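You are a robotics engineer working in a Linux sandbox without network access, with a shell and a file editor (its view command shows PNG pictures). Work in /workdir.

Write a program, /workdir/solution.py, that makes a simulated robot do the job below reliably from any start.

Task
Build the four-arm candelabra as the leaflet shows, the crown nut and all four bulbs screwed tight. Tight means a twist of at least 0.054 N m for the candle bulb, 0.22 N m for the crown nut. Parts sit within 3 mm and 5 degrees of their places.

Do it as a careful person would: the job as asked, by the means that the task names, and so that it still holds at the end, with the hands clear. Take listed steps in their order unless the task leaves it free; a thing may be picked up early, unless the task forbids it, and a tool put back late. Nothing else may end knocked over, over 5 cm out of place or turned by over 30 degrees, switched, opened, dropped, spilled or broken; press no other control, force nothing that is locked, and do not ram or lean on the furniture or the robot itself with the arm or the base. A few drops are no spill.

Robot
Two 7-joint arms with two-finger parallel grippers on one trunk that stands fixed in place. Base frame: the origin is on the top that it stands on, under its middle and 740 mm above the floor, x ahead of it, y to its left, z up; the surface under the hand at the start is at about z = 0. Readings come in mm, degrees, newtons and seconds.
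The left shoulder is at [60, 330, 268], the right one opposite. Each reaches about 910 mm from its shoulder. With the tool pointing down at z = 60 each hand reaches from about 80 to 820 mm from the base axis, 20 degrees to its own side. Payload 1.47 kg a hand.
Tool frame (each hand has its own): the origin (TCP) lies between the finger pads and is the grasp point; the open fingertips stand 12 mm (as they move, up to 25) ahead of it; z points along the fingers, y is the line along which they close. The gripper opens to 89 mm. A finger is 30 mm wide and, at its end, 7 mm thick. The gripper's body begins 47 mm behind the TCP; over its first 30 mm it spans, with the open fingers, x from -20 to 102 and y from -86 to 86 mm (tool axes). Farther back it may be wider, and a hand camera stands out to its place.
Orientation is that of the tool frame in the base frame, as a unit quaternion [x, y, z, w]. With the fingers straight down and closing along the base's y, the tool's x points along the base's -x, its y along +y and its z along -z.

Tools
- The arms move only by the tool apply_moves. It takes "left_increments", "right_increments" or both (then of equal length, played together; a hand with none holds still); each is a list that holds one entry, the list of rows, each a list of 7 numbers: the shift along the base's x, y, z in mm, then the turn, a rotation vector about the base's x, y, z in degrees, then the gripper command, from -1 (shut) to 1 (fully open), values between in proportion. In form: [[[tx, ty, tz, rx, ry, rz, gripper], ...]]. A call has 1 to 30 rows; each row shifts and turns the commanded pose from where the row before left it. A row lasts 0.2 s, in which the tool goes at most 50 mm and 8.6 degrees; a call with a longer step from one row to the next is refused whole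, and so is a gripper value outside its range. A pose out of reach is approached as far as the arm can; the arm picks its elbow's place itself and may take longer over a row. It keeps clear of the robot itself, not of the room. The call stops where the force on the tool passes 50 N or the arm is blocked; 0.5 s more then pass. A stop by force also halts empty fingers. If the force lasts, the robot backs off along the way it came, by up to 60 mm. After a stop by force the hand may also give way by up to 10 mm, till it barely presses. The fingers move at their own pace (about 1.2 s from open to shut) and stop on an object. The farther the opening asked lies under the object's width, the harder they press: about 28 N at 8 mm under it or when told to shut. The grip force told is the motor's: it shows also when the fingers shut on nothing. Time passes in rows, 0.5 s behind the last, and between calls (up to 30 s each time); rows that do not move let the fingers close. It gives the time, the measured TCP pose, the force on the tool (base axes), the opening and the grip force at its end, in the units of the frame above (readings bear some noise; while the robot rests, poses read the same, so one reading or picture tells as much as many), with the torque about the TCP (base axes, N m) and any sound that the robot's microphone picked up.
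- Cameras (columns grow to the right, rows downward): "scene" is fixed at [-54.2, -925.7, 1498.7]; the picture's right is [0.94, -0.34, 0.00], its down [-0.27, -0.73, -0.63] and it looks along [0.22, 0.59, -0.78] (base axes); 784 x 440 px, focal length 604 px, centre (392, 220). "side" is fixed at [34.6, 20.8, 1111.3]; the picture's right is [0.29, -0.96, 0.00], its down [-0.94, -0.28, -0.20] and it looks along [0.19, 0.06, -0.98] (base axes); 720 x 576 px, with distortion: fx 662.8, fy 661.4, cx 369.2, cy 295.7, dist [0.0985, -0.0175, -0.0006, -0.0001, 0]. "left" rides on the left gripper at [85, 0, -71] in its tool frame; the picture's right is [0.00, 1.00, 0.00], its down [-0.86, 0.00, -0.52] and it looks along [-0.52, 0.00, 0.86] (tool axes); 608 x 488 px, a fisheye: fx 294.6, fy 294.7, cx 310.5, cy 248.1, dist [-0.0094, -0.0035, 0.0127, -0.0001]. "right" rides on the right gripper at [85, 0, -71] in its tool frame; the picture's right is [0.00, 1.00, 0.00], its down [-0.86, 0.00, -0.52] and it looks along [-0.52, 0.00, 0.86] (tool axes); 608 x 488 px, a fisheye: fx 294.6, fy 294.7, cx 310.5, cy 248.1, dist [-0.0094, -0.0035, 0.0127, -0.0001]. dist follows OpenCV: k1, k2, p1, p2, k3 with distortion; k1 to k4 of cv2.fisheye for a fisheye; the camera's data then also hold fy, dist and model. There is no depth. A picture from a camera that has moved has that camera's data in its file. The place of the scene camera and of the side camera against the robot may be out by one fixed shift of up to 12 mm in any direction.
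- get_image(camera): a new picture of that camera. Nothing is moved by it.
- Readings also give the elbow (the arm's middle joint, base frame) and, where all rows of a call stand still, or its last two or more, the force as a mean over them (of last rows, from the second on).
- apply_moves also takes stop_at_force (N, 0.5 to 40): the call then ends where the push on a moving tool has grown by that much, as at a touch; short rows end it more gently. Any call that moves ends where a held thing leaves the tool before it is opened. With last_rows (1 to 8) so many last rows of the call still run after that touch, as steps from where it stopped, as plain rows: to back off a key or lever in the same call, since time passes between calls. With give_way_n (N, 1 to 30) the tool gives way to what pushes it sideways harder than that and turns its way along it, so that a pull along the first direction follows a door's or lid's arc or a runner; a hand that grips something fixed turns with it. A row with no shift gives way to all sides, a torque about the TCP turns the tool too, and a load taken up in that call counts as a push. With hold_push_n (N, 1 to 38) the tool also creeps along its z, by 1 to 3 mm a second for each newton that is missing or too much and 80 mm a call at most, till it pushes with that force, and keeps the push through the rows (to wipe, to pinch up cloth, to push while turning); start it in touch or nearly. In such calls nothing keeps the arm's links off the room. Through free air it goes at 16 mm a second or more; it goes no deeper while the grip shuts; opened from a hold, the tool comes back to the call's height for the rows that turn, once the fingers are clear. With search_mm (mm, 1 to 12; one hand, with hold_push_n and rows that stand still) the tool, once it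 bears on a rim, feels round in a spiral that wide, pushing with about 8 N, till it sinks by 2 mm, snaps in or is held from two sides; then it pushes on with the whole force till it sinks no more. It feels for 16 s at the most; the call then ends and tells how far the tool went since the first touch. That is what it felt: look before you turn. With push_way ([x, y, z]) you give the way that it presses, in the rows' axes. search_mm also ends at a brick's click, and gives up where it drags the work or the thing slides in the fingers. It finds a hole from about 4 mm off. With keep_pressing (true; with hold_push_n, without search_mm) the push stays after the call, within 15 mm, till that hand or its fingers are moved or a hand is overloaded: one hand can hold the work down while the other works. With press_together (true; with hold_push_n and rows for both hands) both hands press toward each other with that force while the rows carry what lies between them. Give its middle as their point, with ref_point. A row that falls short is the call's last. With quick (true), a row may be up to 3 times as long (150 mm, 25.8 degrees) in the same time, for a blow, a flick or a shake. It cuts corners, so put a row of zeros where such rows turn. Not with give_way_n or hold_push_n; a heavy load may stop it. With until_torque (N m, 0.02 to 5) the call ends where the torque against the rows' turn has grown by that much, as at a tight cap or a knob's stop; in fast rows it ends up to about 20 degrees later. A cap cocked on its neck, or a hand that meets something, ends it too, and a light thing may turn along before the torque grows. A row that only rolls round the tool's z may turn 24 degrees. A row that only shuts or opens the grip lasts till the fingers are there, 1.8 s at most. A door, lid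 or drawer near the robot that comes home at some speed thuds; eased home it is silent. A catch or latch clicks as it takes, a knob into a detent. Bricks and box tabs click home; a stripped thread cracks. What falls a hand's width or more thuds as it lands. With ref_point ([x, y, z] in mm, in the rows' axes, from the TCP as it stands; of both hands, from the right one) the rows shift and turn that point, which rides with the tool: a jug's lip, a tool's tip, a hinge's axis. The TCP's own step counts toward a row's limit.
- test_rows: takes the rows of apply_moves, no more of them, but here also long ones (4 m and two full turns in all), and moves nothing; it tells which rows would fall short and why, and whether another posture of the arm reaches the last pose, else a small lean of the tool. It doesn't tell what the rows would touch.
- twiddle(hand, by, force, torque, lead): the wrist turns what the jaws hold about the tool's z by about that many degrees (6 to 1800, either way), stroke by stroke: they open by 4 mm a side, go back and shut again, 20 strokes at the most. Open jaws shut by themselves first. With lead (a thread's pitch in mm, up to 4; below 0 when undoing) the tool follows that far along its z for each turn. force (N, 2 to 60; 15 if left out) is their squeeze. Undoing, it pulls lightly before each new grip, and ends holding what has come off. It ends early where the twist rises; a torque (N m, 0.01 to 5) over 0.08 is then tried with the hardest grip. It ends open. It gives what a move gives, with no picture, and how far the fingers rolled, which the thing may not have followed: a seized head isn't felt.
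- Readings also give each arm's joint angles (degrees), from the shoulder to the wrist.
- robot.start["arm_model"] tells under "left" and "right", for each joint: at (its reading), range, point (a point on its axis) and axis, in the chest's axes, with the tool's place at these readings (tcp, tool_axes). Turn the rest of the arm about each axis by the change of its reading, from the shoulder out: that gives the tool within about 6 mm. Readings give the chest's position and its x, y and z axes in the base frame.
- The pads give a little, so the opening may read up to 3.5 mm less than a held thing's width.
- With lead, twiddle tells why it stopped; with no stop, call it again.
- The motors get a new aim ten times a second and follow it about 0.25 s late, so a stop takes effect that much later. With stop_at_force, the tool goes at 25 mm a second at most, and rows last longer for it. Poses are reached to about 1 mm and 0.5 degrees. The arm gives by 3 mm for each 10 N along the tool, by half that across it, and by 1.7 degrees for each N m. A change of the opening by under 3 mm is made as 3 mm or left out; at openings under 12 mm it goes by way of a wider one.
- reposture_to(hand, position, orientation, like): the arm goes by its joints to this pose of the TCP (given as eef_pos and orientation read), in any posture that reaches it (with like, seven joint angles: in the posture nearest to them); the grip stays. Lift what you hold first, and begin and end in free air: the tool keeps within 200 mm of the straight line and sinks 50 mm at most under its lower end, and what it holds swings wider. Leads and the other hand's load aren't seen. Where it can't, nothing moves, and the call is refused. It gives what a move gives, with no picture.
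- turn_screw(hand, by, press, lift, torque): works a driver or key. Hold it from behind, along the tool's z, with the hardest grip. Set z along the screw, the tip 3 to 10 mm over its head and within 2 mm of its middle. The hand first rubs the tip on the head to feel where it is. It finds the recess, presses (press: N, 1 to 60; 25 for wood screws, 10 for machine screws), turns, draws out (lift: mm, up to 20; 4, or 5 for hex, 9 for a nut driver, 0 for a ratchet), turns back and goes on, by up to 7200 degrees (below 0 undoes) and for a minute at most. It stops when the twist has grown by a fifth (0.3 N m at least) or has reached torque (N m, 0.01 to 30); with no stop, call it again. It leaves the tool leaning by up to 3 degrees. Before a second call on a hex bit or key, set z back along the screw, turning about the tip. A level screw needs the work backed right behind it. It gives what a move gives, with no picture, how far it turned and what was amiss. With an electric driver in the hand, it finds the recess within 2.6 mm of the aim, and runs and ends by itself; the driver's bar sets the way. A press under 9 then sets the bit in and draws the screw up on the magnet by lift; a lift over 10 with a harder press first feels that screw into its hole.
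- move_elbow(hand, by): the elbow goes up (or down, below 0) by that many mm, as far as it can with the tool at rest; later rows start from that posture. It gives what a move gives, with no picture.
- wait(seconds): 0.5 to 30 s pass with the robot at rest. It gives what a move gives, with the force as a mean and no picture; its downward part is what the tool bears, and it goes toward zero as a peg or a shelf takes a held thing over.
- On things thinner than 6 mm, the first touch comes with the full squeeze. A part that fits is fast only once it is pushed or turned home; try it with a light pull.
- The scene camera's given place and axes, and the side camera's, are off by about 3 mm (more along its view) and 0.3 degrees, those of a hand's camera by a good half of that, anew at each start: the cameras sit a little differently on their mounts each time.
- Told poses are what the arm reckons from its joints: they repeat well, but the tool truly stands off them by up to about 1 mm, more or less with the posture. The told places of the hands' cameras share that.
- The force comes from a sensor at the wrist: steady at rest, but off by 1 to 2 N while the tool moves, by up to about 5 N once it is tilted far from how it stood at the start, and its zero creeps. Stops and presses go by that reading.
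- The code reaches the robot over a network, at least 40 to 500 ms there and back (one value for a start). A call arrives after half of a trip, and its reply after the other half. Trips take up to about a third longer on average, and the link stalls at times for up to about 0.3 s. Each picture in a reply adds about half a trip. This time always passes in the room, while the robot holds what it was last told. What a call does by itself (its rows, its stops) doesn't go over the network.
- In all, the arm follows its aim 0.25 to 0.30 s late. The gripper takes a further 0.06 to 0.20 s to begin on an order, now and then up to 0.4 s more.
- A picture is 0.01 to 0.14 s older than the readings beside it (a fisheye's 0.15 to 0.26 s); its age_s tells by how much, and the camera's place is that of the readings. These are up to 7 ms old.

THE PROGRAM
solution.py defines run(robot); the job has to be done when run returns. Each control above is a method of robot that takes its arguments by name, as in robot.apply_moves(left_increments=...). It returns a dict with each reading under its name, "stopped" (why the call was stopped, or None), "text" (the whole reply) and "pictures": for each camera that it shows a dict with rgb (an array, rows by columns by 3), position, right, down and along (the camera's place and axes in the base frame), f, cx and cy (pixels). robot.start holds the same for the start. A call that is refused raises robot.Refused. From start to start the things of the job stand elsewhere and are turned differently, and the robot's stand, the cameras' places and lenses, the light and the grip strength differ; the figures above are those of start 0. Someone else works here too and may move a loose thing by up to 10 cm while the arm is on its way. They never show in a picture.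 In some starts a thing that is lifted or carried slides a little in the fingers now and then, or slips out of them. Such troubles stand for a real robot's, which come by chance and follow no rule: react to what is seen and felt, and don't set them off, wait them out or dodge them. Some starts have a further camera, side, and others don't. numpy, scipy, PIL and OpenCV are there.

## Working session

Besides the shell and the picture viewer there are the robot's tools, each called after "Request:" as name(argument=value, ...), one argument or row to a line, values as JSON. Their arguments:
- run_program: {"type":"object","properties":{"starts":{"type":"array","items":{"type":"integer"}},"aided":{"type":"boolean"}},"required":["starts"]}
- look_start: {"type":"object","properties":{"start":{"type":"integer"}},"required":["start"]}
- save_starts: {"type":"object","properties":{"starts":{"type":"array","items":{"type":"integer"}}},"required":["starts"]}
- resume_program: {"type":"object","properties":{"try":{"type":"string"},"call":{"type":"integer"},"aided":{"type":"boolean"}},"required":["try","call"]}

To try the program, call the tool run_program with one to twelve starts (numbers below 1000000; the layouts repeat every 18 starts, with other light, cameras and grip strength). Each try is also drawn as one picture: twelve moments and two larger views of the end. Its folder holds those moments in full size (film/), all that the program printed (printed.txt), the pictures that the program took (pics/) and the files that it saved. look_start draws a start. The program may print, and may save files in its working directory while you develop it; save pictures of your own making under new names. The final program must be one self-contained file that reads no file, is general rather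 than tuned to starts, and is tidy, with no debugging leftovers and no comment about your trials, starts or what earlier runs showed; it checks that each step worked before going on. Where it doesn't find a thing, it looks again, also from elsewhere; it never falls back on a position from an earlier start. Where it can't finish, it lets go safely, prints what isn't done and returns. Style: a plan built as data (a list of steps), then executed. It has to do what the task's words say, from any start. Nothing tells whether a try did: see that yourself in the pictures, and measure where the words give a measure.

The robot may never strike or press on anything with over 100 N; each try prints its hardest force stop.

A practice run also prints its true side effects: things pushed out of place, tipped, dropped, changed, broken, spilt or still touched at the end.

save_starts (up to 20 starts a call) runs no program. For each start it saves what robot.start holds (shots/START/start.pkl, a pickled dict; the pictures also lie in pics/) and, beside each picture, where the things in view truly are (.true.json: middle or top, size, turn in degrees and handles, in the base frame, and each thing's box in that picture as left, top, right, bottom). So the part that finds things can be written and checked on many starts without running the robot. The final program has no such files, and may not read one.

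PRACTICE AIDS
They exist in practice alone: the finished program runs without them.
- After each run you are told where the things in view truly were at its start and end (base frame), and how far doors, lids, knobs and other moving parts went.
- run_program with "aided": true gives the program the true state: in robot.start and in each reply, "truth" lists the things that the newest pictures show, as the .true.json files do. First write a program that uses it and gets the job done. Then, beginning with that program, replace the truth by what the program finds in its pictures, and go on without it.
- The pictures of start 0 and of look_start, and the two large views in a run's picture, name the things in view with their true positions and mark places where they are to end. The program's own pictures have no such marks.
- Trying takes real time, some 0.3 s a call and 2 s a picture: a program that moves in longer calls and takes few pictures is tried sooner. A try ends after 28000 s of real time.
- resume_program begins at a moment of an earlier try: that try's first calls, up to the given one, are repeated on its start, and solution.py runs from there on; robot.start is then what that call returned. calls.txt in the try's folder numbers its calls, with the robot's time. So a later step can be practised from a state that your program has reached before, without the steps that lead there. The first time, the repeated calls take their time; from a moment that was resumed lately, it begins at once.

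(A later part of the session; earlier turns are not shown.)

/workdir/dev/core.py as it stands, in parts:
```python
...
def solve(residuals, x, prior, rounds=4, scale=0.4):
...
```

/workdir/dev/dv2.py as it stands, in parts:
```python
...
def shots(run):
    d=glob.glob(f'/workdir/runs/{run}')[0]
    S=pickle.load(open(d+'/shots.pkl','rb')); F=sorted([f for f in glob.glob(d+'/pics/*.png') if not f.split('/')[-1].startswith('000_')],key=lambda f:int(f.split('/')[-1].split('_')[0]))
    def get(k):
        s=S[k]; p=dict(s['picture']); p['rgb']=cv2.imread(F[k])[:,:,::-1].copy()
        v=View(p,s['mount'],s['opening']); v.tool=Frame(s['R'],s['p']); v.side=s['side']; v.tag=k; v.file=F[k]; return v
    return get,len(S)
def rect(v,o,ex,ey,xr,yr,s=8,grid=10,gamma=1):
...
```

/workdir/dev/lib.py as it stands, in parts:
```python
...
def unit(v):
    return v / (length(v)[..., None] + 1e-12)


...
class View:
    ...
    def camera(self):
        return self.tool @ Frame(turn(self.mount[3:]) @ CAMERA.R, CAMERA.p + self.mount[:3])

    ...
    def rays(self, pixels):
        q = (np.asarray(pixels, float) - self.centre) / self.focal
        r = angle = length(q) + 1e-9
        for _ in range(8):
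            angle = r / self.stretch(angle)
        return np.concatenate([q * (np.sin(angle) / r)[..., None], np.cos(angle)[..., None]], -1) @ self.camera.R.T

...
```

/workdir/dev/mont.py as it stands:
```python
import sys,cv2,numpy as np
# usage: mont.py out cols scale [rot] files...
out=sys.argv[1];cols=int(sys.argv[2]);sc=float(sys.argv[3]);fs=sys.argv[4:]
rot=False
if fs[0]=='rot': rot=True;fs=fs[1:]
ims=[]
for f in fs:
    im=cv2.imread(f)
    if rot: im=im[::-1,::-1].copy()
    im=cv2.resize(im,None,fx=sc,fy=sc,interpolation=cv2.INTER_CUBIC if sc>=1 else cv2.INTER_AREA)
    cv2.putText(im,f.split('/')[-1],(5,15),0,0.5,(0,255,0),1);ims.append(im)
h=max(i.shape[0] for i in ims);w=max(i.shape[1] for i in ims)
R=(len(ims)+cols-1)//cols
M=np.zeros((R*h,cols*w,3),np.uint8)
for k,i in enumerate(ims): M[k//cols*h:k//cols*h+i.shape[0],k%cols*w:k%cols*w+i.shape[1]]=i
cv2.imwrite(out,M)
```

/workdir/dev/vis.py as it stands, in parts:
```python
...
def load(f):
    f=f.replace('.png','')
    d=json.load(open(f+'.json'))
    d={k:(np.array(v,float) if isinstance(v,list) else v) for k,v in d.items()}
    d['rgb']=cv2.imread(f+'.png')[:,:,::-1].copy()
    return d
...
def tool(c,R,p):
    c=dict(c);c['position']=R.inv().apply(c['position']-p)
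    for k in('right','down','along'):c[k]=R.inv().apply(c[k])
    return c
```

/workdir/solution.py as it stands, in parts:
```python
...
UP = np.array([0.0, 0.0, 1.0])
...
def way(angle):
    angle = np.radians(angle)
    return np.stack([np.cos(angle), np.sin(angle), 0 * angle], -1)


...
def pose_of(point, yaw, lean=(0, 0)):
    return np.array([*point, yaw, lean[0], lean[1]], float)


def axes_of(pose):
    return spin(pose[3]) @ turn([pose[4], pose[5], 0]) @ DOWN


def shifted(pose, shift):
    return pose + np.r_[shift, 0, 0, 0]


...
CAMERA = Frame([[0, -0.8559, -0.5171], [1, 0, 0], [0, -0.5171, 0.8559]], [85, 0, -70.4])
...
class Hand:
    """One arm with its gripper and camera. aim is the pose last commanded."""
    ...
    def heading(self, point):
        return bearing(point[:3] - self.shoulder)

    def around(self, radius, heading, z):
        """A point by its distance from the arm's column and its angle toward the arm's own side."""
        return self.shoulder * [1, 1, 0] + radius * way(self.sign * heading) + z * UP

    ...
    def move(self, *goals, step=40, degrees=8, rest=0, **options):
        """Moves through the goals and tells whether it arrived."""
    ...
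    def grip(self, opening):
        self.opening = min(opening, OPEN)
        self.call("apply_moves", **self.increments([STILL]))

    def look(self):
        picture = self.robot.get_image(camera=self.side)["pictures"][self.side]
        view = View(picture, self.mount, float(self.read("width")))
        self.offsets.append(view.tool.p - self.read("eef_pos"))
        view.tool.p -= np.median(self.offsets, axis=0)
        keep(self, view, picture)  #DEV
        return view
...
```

View /workdir/v/m.png

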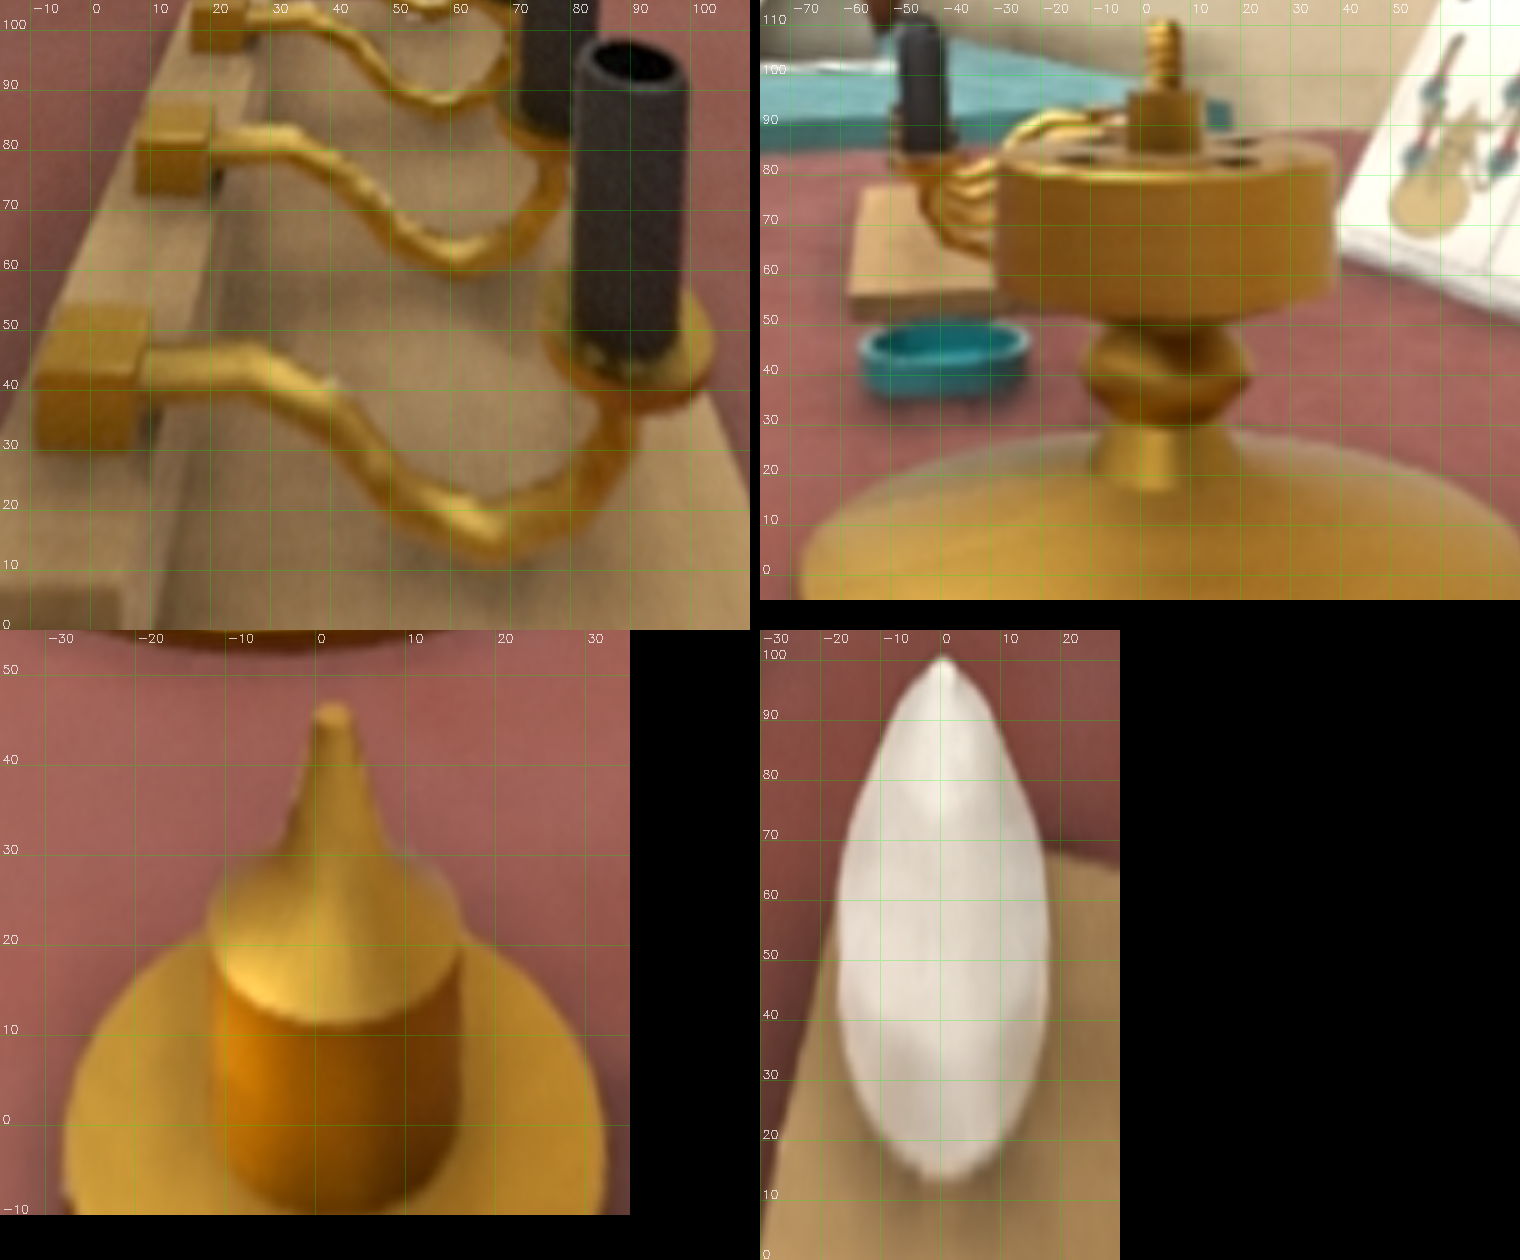

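```bash
cd /workdir && cat > dev/exp16.py <<'E'
def run(robot):
    L,R=Hand(robot,'left'),Hand(robot,'right')
    L.mount[:]=[.15,.52,1.15,-.13,-.05,0]; R.mount[:]=[-2.2,2.3,3.05,.2,-.24,.03]
    def park(h):
        p=h.around(300,20,300); h.move(pose_of(p,h.heading(p)+h.sign*30))
    def show(H,V,C,yaw,z,opening,mid,yaws,lean=(0,0)):
        C=np.array([*C,0.]); H.grip(opening)
        H.move(pose_of(C+250*UP,yaw,lean)); H.move(pose_of(C+(z+60)*UP,yaw,lean)); H.move(pose_of(C+z*UP,yaw,lean),step=10,rest=1); H.grip(0)
        H.move(pose_of(C+(z+40)*UP,yaw,lean),step=10); H.move(pose_of(C+300*UP,yaw,lean))
        X=np.array([330.,80*H.sign,300])
        for y in yaws:
            H.move(pose_of(X,y),rest=2); H.look()
            for d,dz in((170,0),(160,-45)):
                vy=V.heading(X)+V.sign*10; Q=axes_of(pose_of(X,vy,(0,-50)))
                V.move(pose_of(X+(mid+dz)*UP-d*way(vy)-Q@CAMERA.p,vy,(0,-50)),rest=2); V.look()
            V.move(shifted(V.aim,-90*way(vy)+40*UP))
        H.move(pose_of(C+300*UP,yaw,lean)); park(V)
        return C
    def back(H,C,yaw,z,opening):
        H.move(pose_of(C+(z+30)*UP,yaw)); H.move(pose_of(C+z*UP,yaw),step=2,stop_at_force=3); H.grip(opening); H.move(pose_of(C+300*UP,yaw))
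    park(L)
    for C,yaw,z,o,mid in(((272.7,-79.8),-30,31,50,-15),((438,-178),-101,66,55,-30),((331,-194),-60,42,46,-25)):
        C=show(R,L,C,yaw,z,o,mid,(-50,)); back(R,C,yaw,z,o)
    park(R)
    C=show(L,R,(315,218),100,26,66,-20,(50,)); back(L,C,100,26,66)
    show(L,R,np.array([373,318])-38.8*way(169)[:2],-11,62,36,-25,(140,50),(0,-2))
E
cat > mk.sh <<'E'
#!/bin/bash
# usage: mk.sh upto extra   -> dev solution.py
cd /workdir
( for f in src/?_*.py; do b=$(basename $f); [[ "${b:0:1}" > "$1" ]] || cat $f; done; cat src/dev_hooks.py; [ -n "$2" ] && cat $2 ) > solution.py
python3 -m py_compile solution.py && rm -rf __pycache__
E
chmod +x mk.sh; ./mk.sh c dev/exp16.py; echo built
```

```text
built
```

Request:
run_program(
  starts=[0],
  aided=true,
)

```text
start 0: the program ran to its end; ended at 203 s after 107 calls; force stops 1, the hardest at 52 N; side effects: candel arm is still touched; picture: runs/017_start0/film.png
truly, at the start (base frame, mm): candelabra stand middle [327.0, 80.0, 55.0], turned -72.0 degrees; candelabra arm middle [408.0, 494.0, 54.0], turned 169.0 degrees; enamel drip cup middle [209.0, 514.0, 7.0], turned -101.0 degrees; candle sleeve middle [470.0, 32.0, 19.0], turned -80.0 degrees; candelabra arm middle [396.0, 435.0, 54.0], turned 169.0 degrees; enamel drip cup middle [153.0, 408.0, 7.0], turned -115.0 degrees; candle sleeve middle [340.0, -88.0, 19.0], turned -114.0 degrees; candelabra arm middle [385.0, 377.0, 54.0], turned 169.0 degrees; enamel drip cup middle [140.0, 229.0, 7.0], turned -115.0 degrees; candle sleeve middle [331.0, -194.0, 19.0], turned -91.0 degrees; candelabra arm middle [373.0, 318.0, 54.0], turned 169.0 degrees; enamel drip cup middle [315.0, 218.0, 7.0], turned -85.0 degrees; candle sleeve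 middle [239.0, -206.0, 19.0], turned -80.0 degrees; candle bulb middle [448.0, -119.0, 51.0], turned 79.0 degrees; candle bulb middle [437.0, -178.0, 51.0], turned 79.0 degrees; candle bulb middle [426.0, -237.0, 51.0], turned 79.0 degrees
truly, at the end (base frame, mm): candelabra stand middle [327.0, 80.0, 55.0], turned -72.0 degrees; candelabra arm middle [408.0, 494.0, 54.0], turned 169.0 degrees; enamel drip cup middle [209.0, 514.0, 7.0], turned -101.0 degrees; candle sleeve middle [470.0, 32.0, 19.0], turned -80.0 degrees; candelabra arm middle [396.0, 436.0, 54.0], turned 169.0 degrees; enamel drip cup middle [153.0, 408.0, 7.0], turned -115.0 degrees; candle sleeve middle [340.0, -88.0, 19.0], turned -114.0 degrees; candelabra arm middle [385.0, 377.0, 54.0], turned 169.0 degrees; enamel drip cup middle [140.0, 229.0, 7.0], turned -115.0 degrees; candle sleeve middle [330.0, -194.0, 19.0], turned -90.0 degrees; candelabra arm middle [381.0, 334.0, 271.0], turned 170.0 degrees; enamel drip cup middle [315.0, 218.0, 7.0], turned -86.0 degrees; candle sleeve middle [239.0, -206.0, 19.0], turned -80.0 degrees; candle bulb middle [448.0, -119.0, 51.0], turned 79.0 degrees; candle bulb middle [438.0, -178.0, 51.0], turned 79.0 degrees; candle bulb middle [426.0, -237.0, 51.0], turned 79.0 degrees
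```

```bash
cd /workdir && grep -n -B3 -A3 -i "stopp" runs/017_start0/log.txt | cut -c1-260 | head -60; python3 dev/mont.py v/m.png 6 0.5 $(ls runs/017_start0/pics/*.png | grep -v 000_) && echo ok
```

```text
79-   . 146.0 l apply [315.1 218.2 299.8 100.   -0.    0.4] F [-0.1  0.3 -0.2] Mz -0.01 w 48.4 j7 -41.7  
80-   . 150.7 r apply [ 342.7 -433.5  300.1  -50.1    0.3   -0.1] F [0.1 0.2 0.3] Mz 0.01 w 45.6 j7 -126.3  
81-   . 152.8 l apply [314.6 218.3  55.4  99.8   0.1   0.2] F [-0.3  0.1 -0.2] Mz 0.0 w 48.4 j7 -43.4  
82:   . 156.8 l apply [315.2 218.3  26.1  99.8   0.1   0.2] F [-0.1 -0.3  0.4] Mz 0.0 w 48.4 j7 -46.5 {'stop_at_force': 3} {'stopped': "stopped in row 15 (left hand): the force on the tool changed by as much as was asked; the commanded pose now lies on the row
83-   . 158.1 l apply [315.2 218.3  26.1  99.8   0.1   0.2] F [-0.2 -0.2  0.2] Mz 0.0 w 66.4 j7 -46.5  
84-   . 160.2 l apply [314.8 218.1 300.1  99.9  -0.3  -0.1] F [-0.2  0.6  0. ] Mz -0.01 w 66.4 j7 -41.8  
85-   . 161.7 l apply [314.9 218.  300.1  99.9  -0.2  -0.1] F [-0.1  0.6  0.6] Mz -0.01 w 35.6 j7 -41.8  
--
100-   # pic 15
101-   . 192.6 r apply [285.9  32.8 298.2  47.1   0.3 -52.2] F [ -9.  -11.6   1.8] Mz 0.23 w 45.6 j7 -129.7  
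102-   # pic 16
103:   . 194.1 r apply [290.   40.7 275.9  47.    0.5 -53.5] F [ 0.9 -1.3 -1.7] Mz 0.19 w 45.6 j7 -119.9  {'stopped': 'stopped in row 4 (left hand): the force on the tool passed its limit at 52 N (the readings are from after the stop) (hand on the other arm); 
104-   # pic 17
105-   . 195.6 r apply [227.6 -23.9 314.4  47.    0.5 -52.9] F [ 0.5 -1.1 -0.6] Mz 0.15 w 45.6 j7 -132.8  
106-   . 197.9 l apply [419.2 328.2 279.   -9.9   1.1  -3.2] F [-0.2  0.  -1.1] Mz 0.0 w 14.0 j7 -156.4  
ok
```

View /workdir/v/m.png

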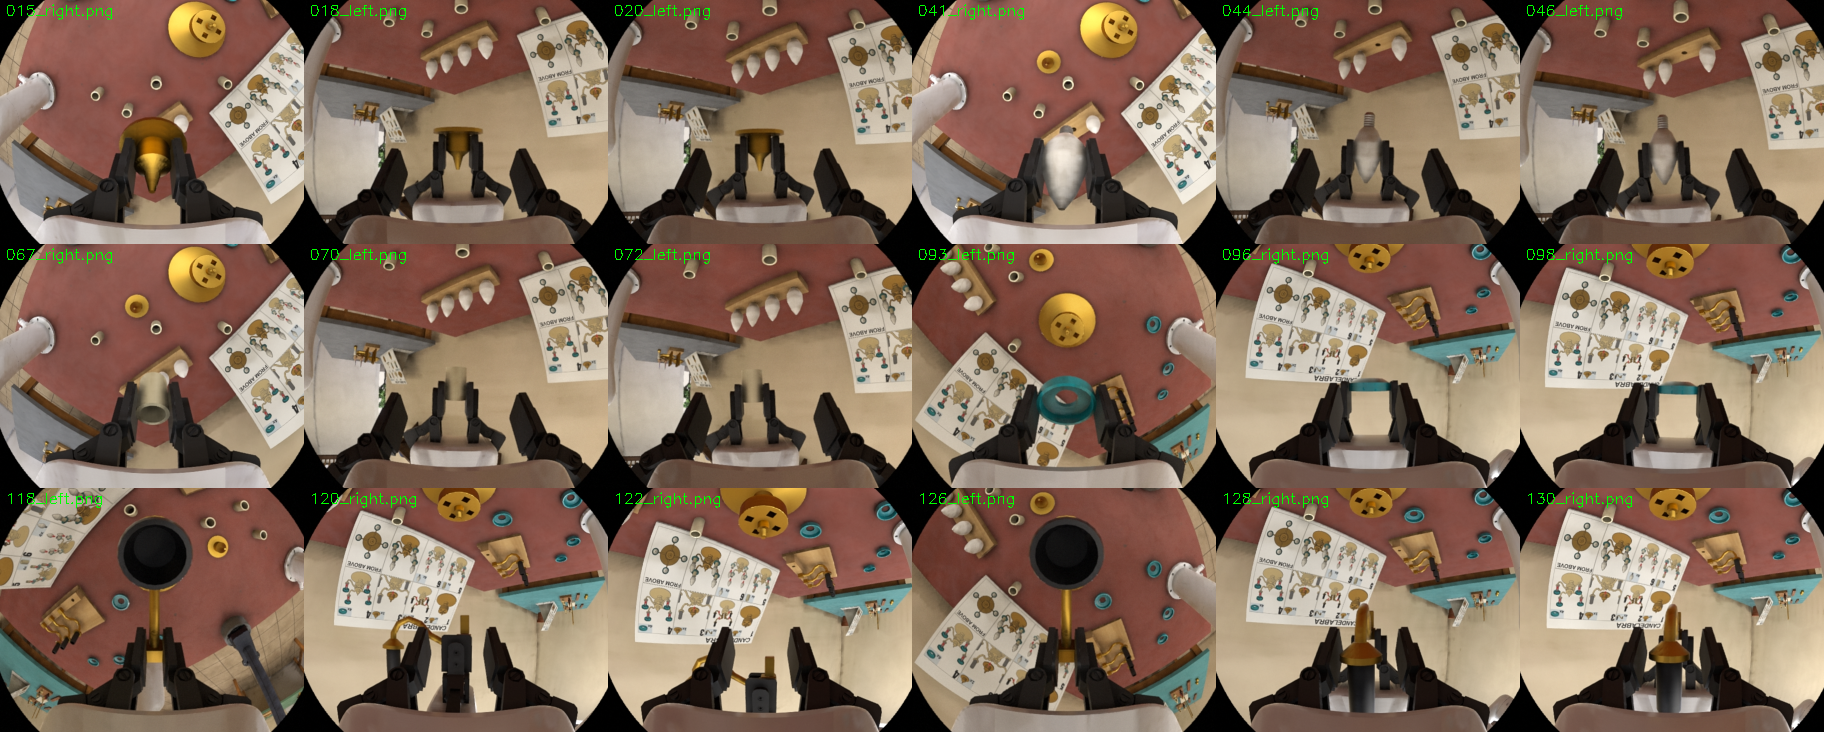

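```bash
cd /workdir && cat > dev/u2.py <<'E'
from dv2 import *
get,n=shots('017_start0')
def prof(k,z0,xr,yr,s=8,plane=False,j=1):
    h,v=get(k),get(k+j); o=h.tool.p-z0*UP
    d=unit((o-v.camera.p)*[1,1,0]); ex=h.tool.R[:,0] if plane else np.array([d[1],-d[0],0])
    return rect(v,o,ex,UP,xr,yr,s,gamma=.7)
show([prof(0,31,(-35,35),(-10,55)),prof(3,58,(-30,30),(-8,92),7),prof(9,26,(-32,32),(-10,30)),prof(12,26,(-25,115),(-35,70),6,True),prof(15,26,(-30,30),(-35,70),6)],3)
E
python3 dev/u2.py
```

```text
written
```

View /workdir/v/m.png

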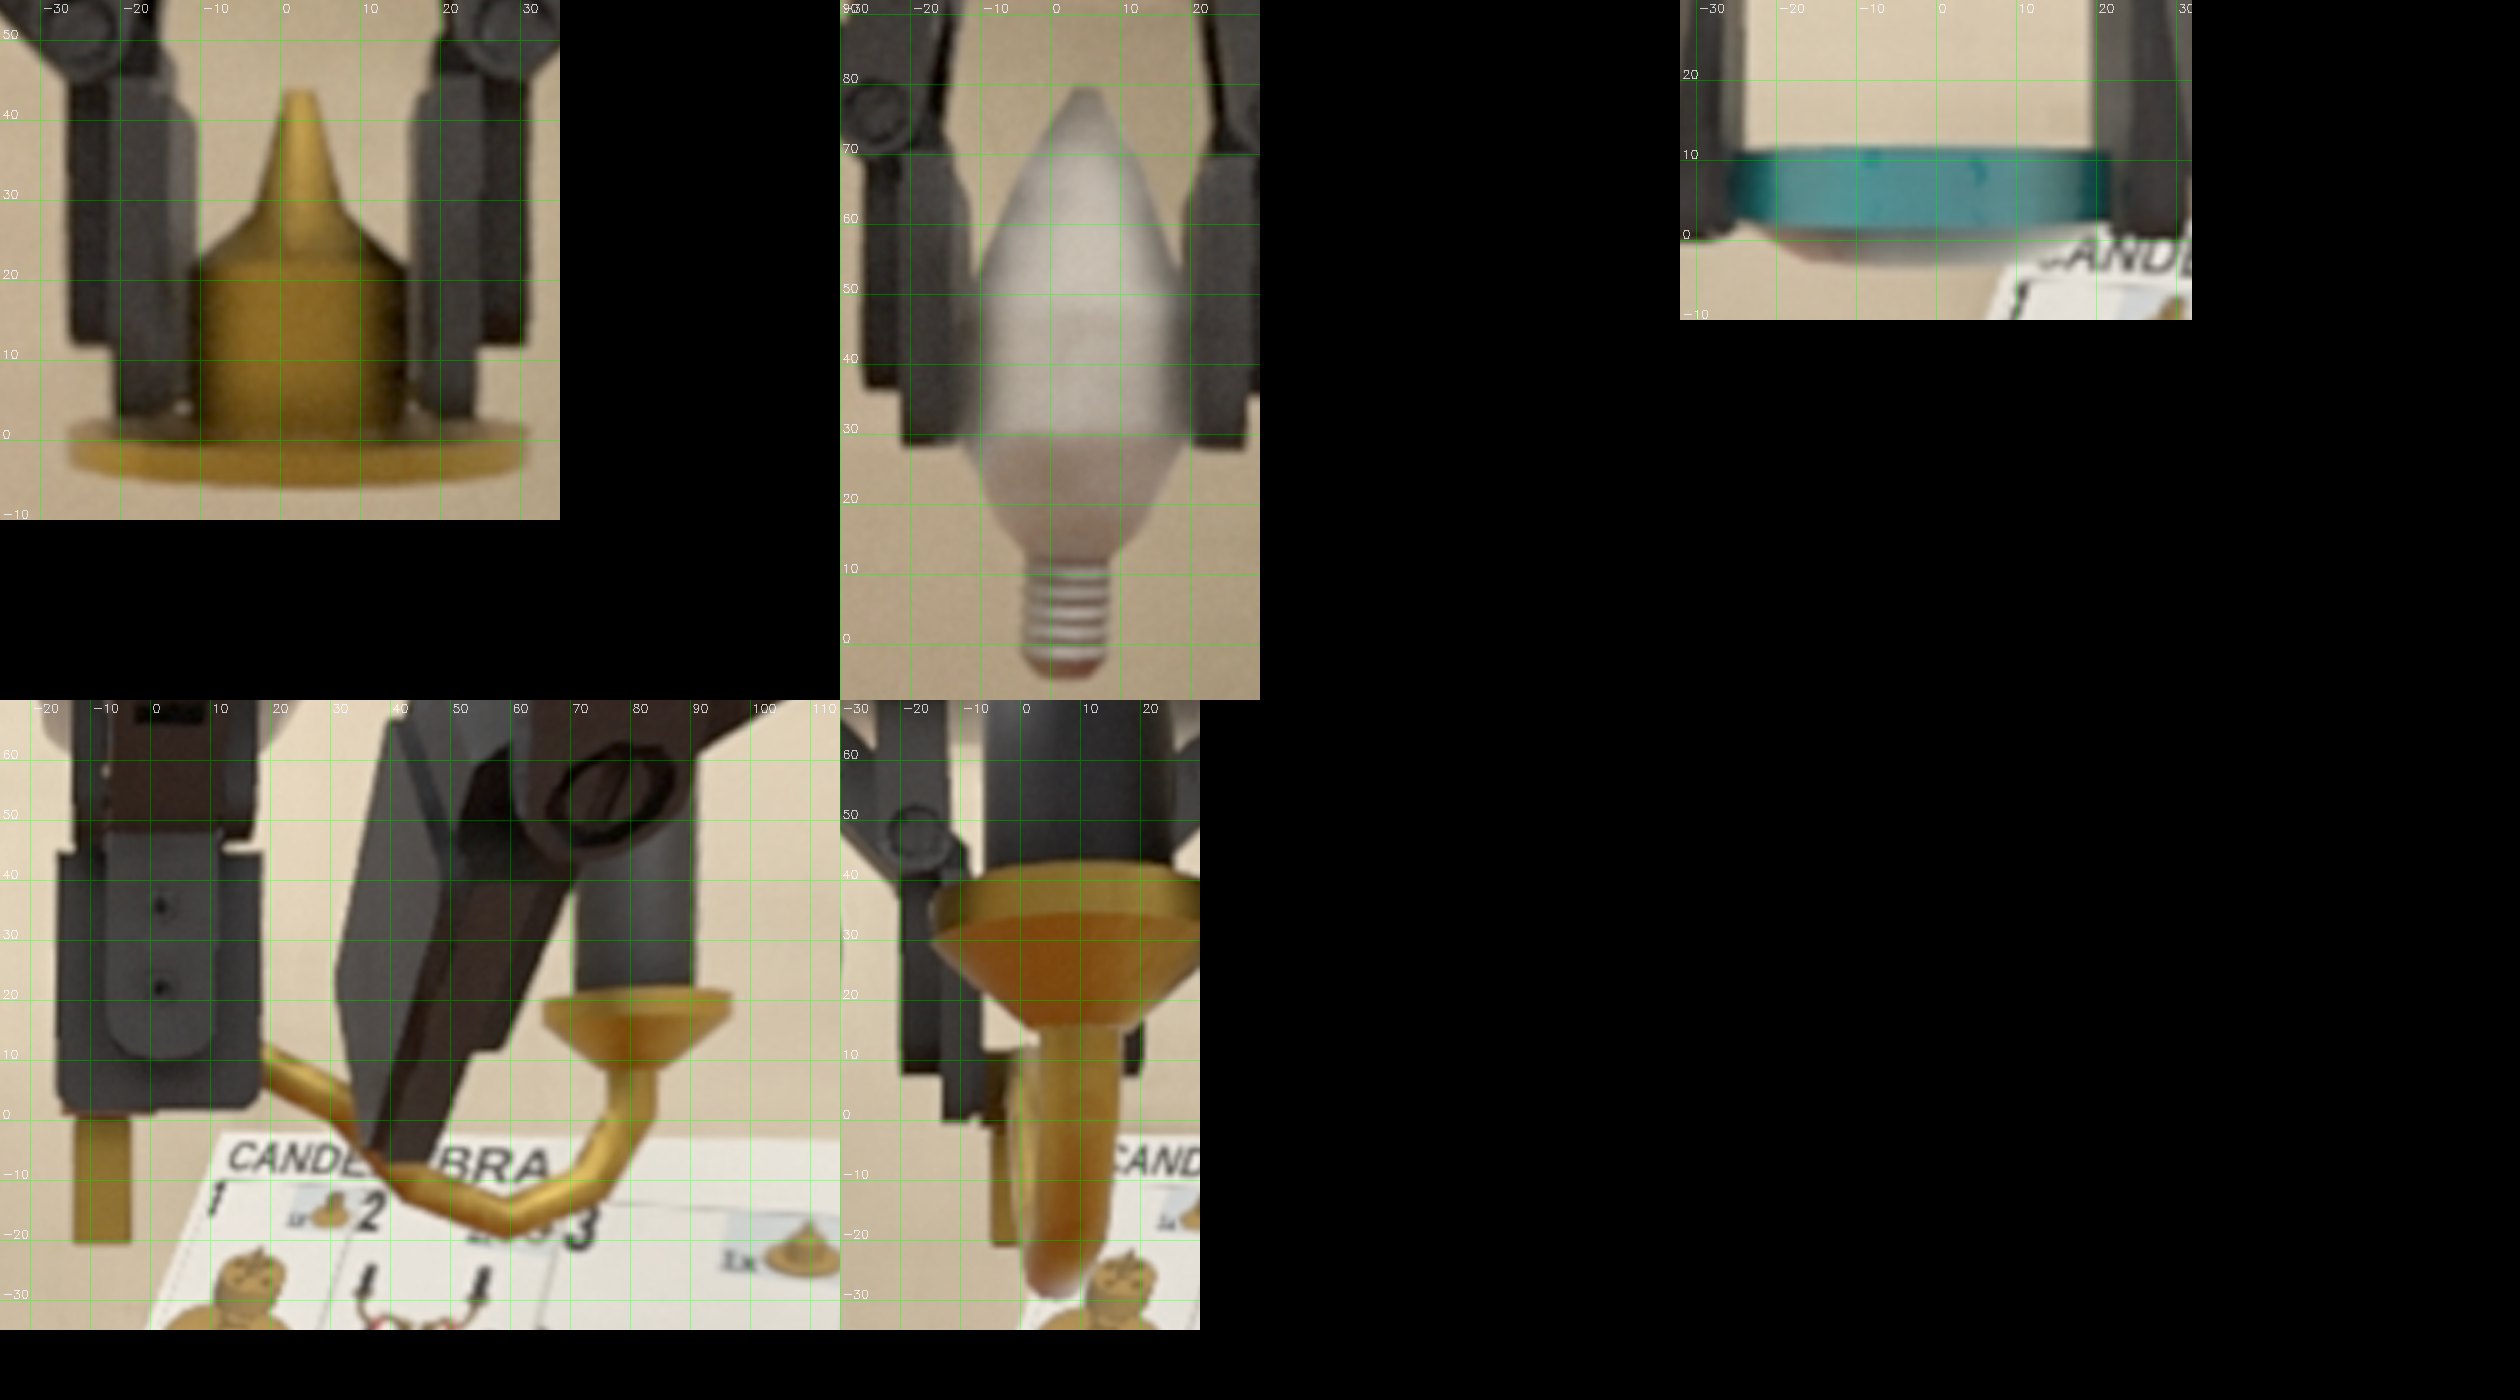

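```bash
cd /workdir && cat > dev/u3.py <<'E'
from dv2 import *
get,n=shots('014_start1')
v=get(4); w=get(3); 
# plan views at several heights for racks and leaflet
T=json.load(open('shots/1/pics/000_scene.true.json'))['things']
A=[t for t in T if 'arm' in t['name']]; B=[t for t in T if 'bulb' in t['name']]
print([(t['centre'],t['yaw']) for t in A+B])
u=way(A[0]['yaw']); o=np.mean([t['centre'] for t in A],0)*[1,1,0]-47.5*u
ims=[rect(get(k),o+z*UP,u,way(A[0]['yaw']+90),(-40,130),(-140,140),2.5,20) for k,z in((4,10),(1,10),(4,36),(1,36))]
b=np.array([t['centre'] for t in B]); d=unit(b[-1]-b[0]); o=(b[0]+90*d)*[1,1,0]
ims+=[rect(get(k),o+z*UP,np.cross(d,UP),d,(-50,50),(-140,140),2.5,20) for k,z in((12,25),(15,25),(16,25))]
cv2.imwrite('v/m.png',np.hstack(ims)); print('ok')
# leaflet corners by triangulation
def tri(obs):
    A=np.zeros((3,3));b=np.zeros(3)
    for k,p in obs:
        v=get(k); d=v.rays(np.array(p)/0.8); M=np.eye(3)-np.outer(d,d); A+=M; b+=M@v.camera.p
    return np.linalg.solve(A,b)
print(tri([(3,(1735-1458,238)),(4,(163,573-390)),(5,(709-486,697-390)),(14,(1893-1458,822-780)),(16,(898-486,1380-1170))]))
print(tri([(3,(1636-1458,70)),(5,(572-486,602-390)),(14,(1681-1458,1020-780)),(15,(336,1351-1170)),(16,(763-486,1475-1170))]))
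print(tri([(3,(1493-1458,86)),(14,(1756-1458,1125-780)),(15,(476,1405-1170))]))
print(tri([(4,(25,626-390)),(14,(1924-1458,863-780))]))
E
python3 dev/u3.py
```

```text
[([417.0, 390.0, 54.0], 163.0), ([399.0, 333.0, 54.0], 163.0), ([382.0, 275.0, 54.0], 163.0), ([365.0, 218.0, 54.0], 163.0), ([441.0, -206.0, 51.0], 80.0), ([431.0, -265.0, 51.0], 80.0), ([420.0, -325.0, 51.0], 80.0)]
ok
[491.6  179.91 159.21]
[ 522.17 -204.02    8.05]
[ 659.89 -198.92  267.11]
[667.53 209.62 266.43]
```

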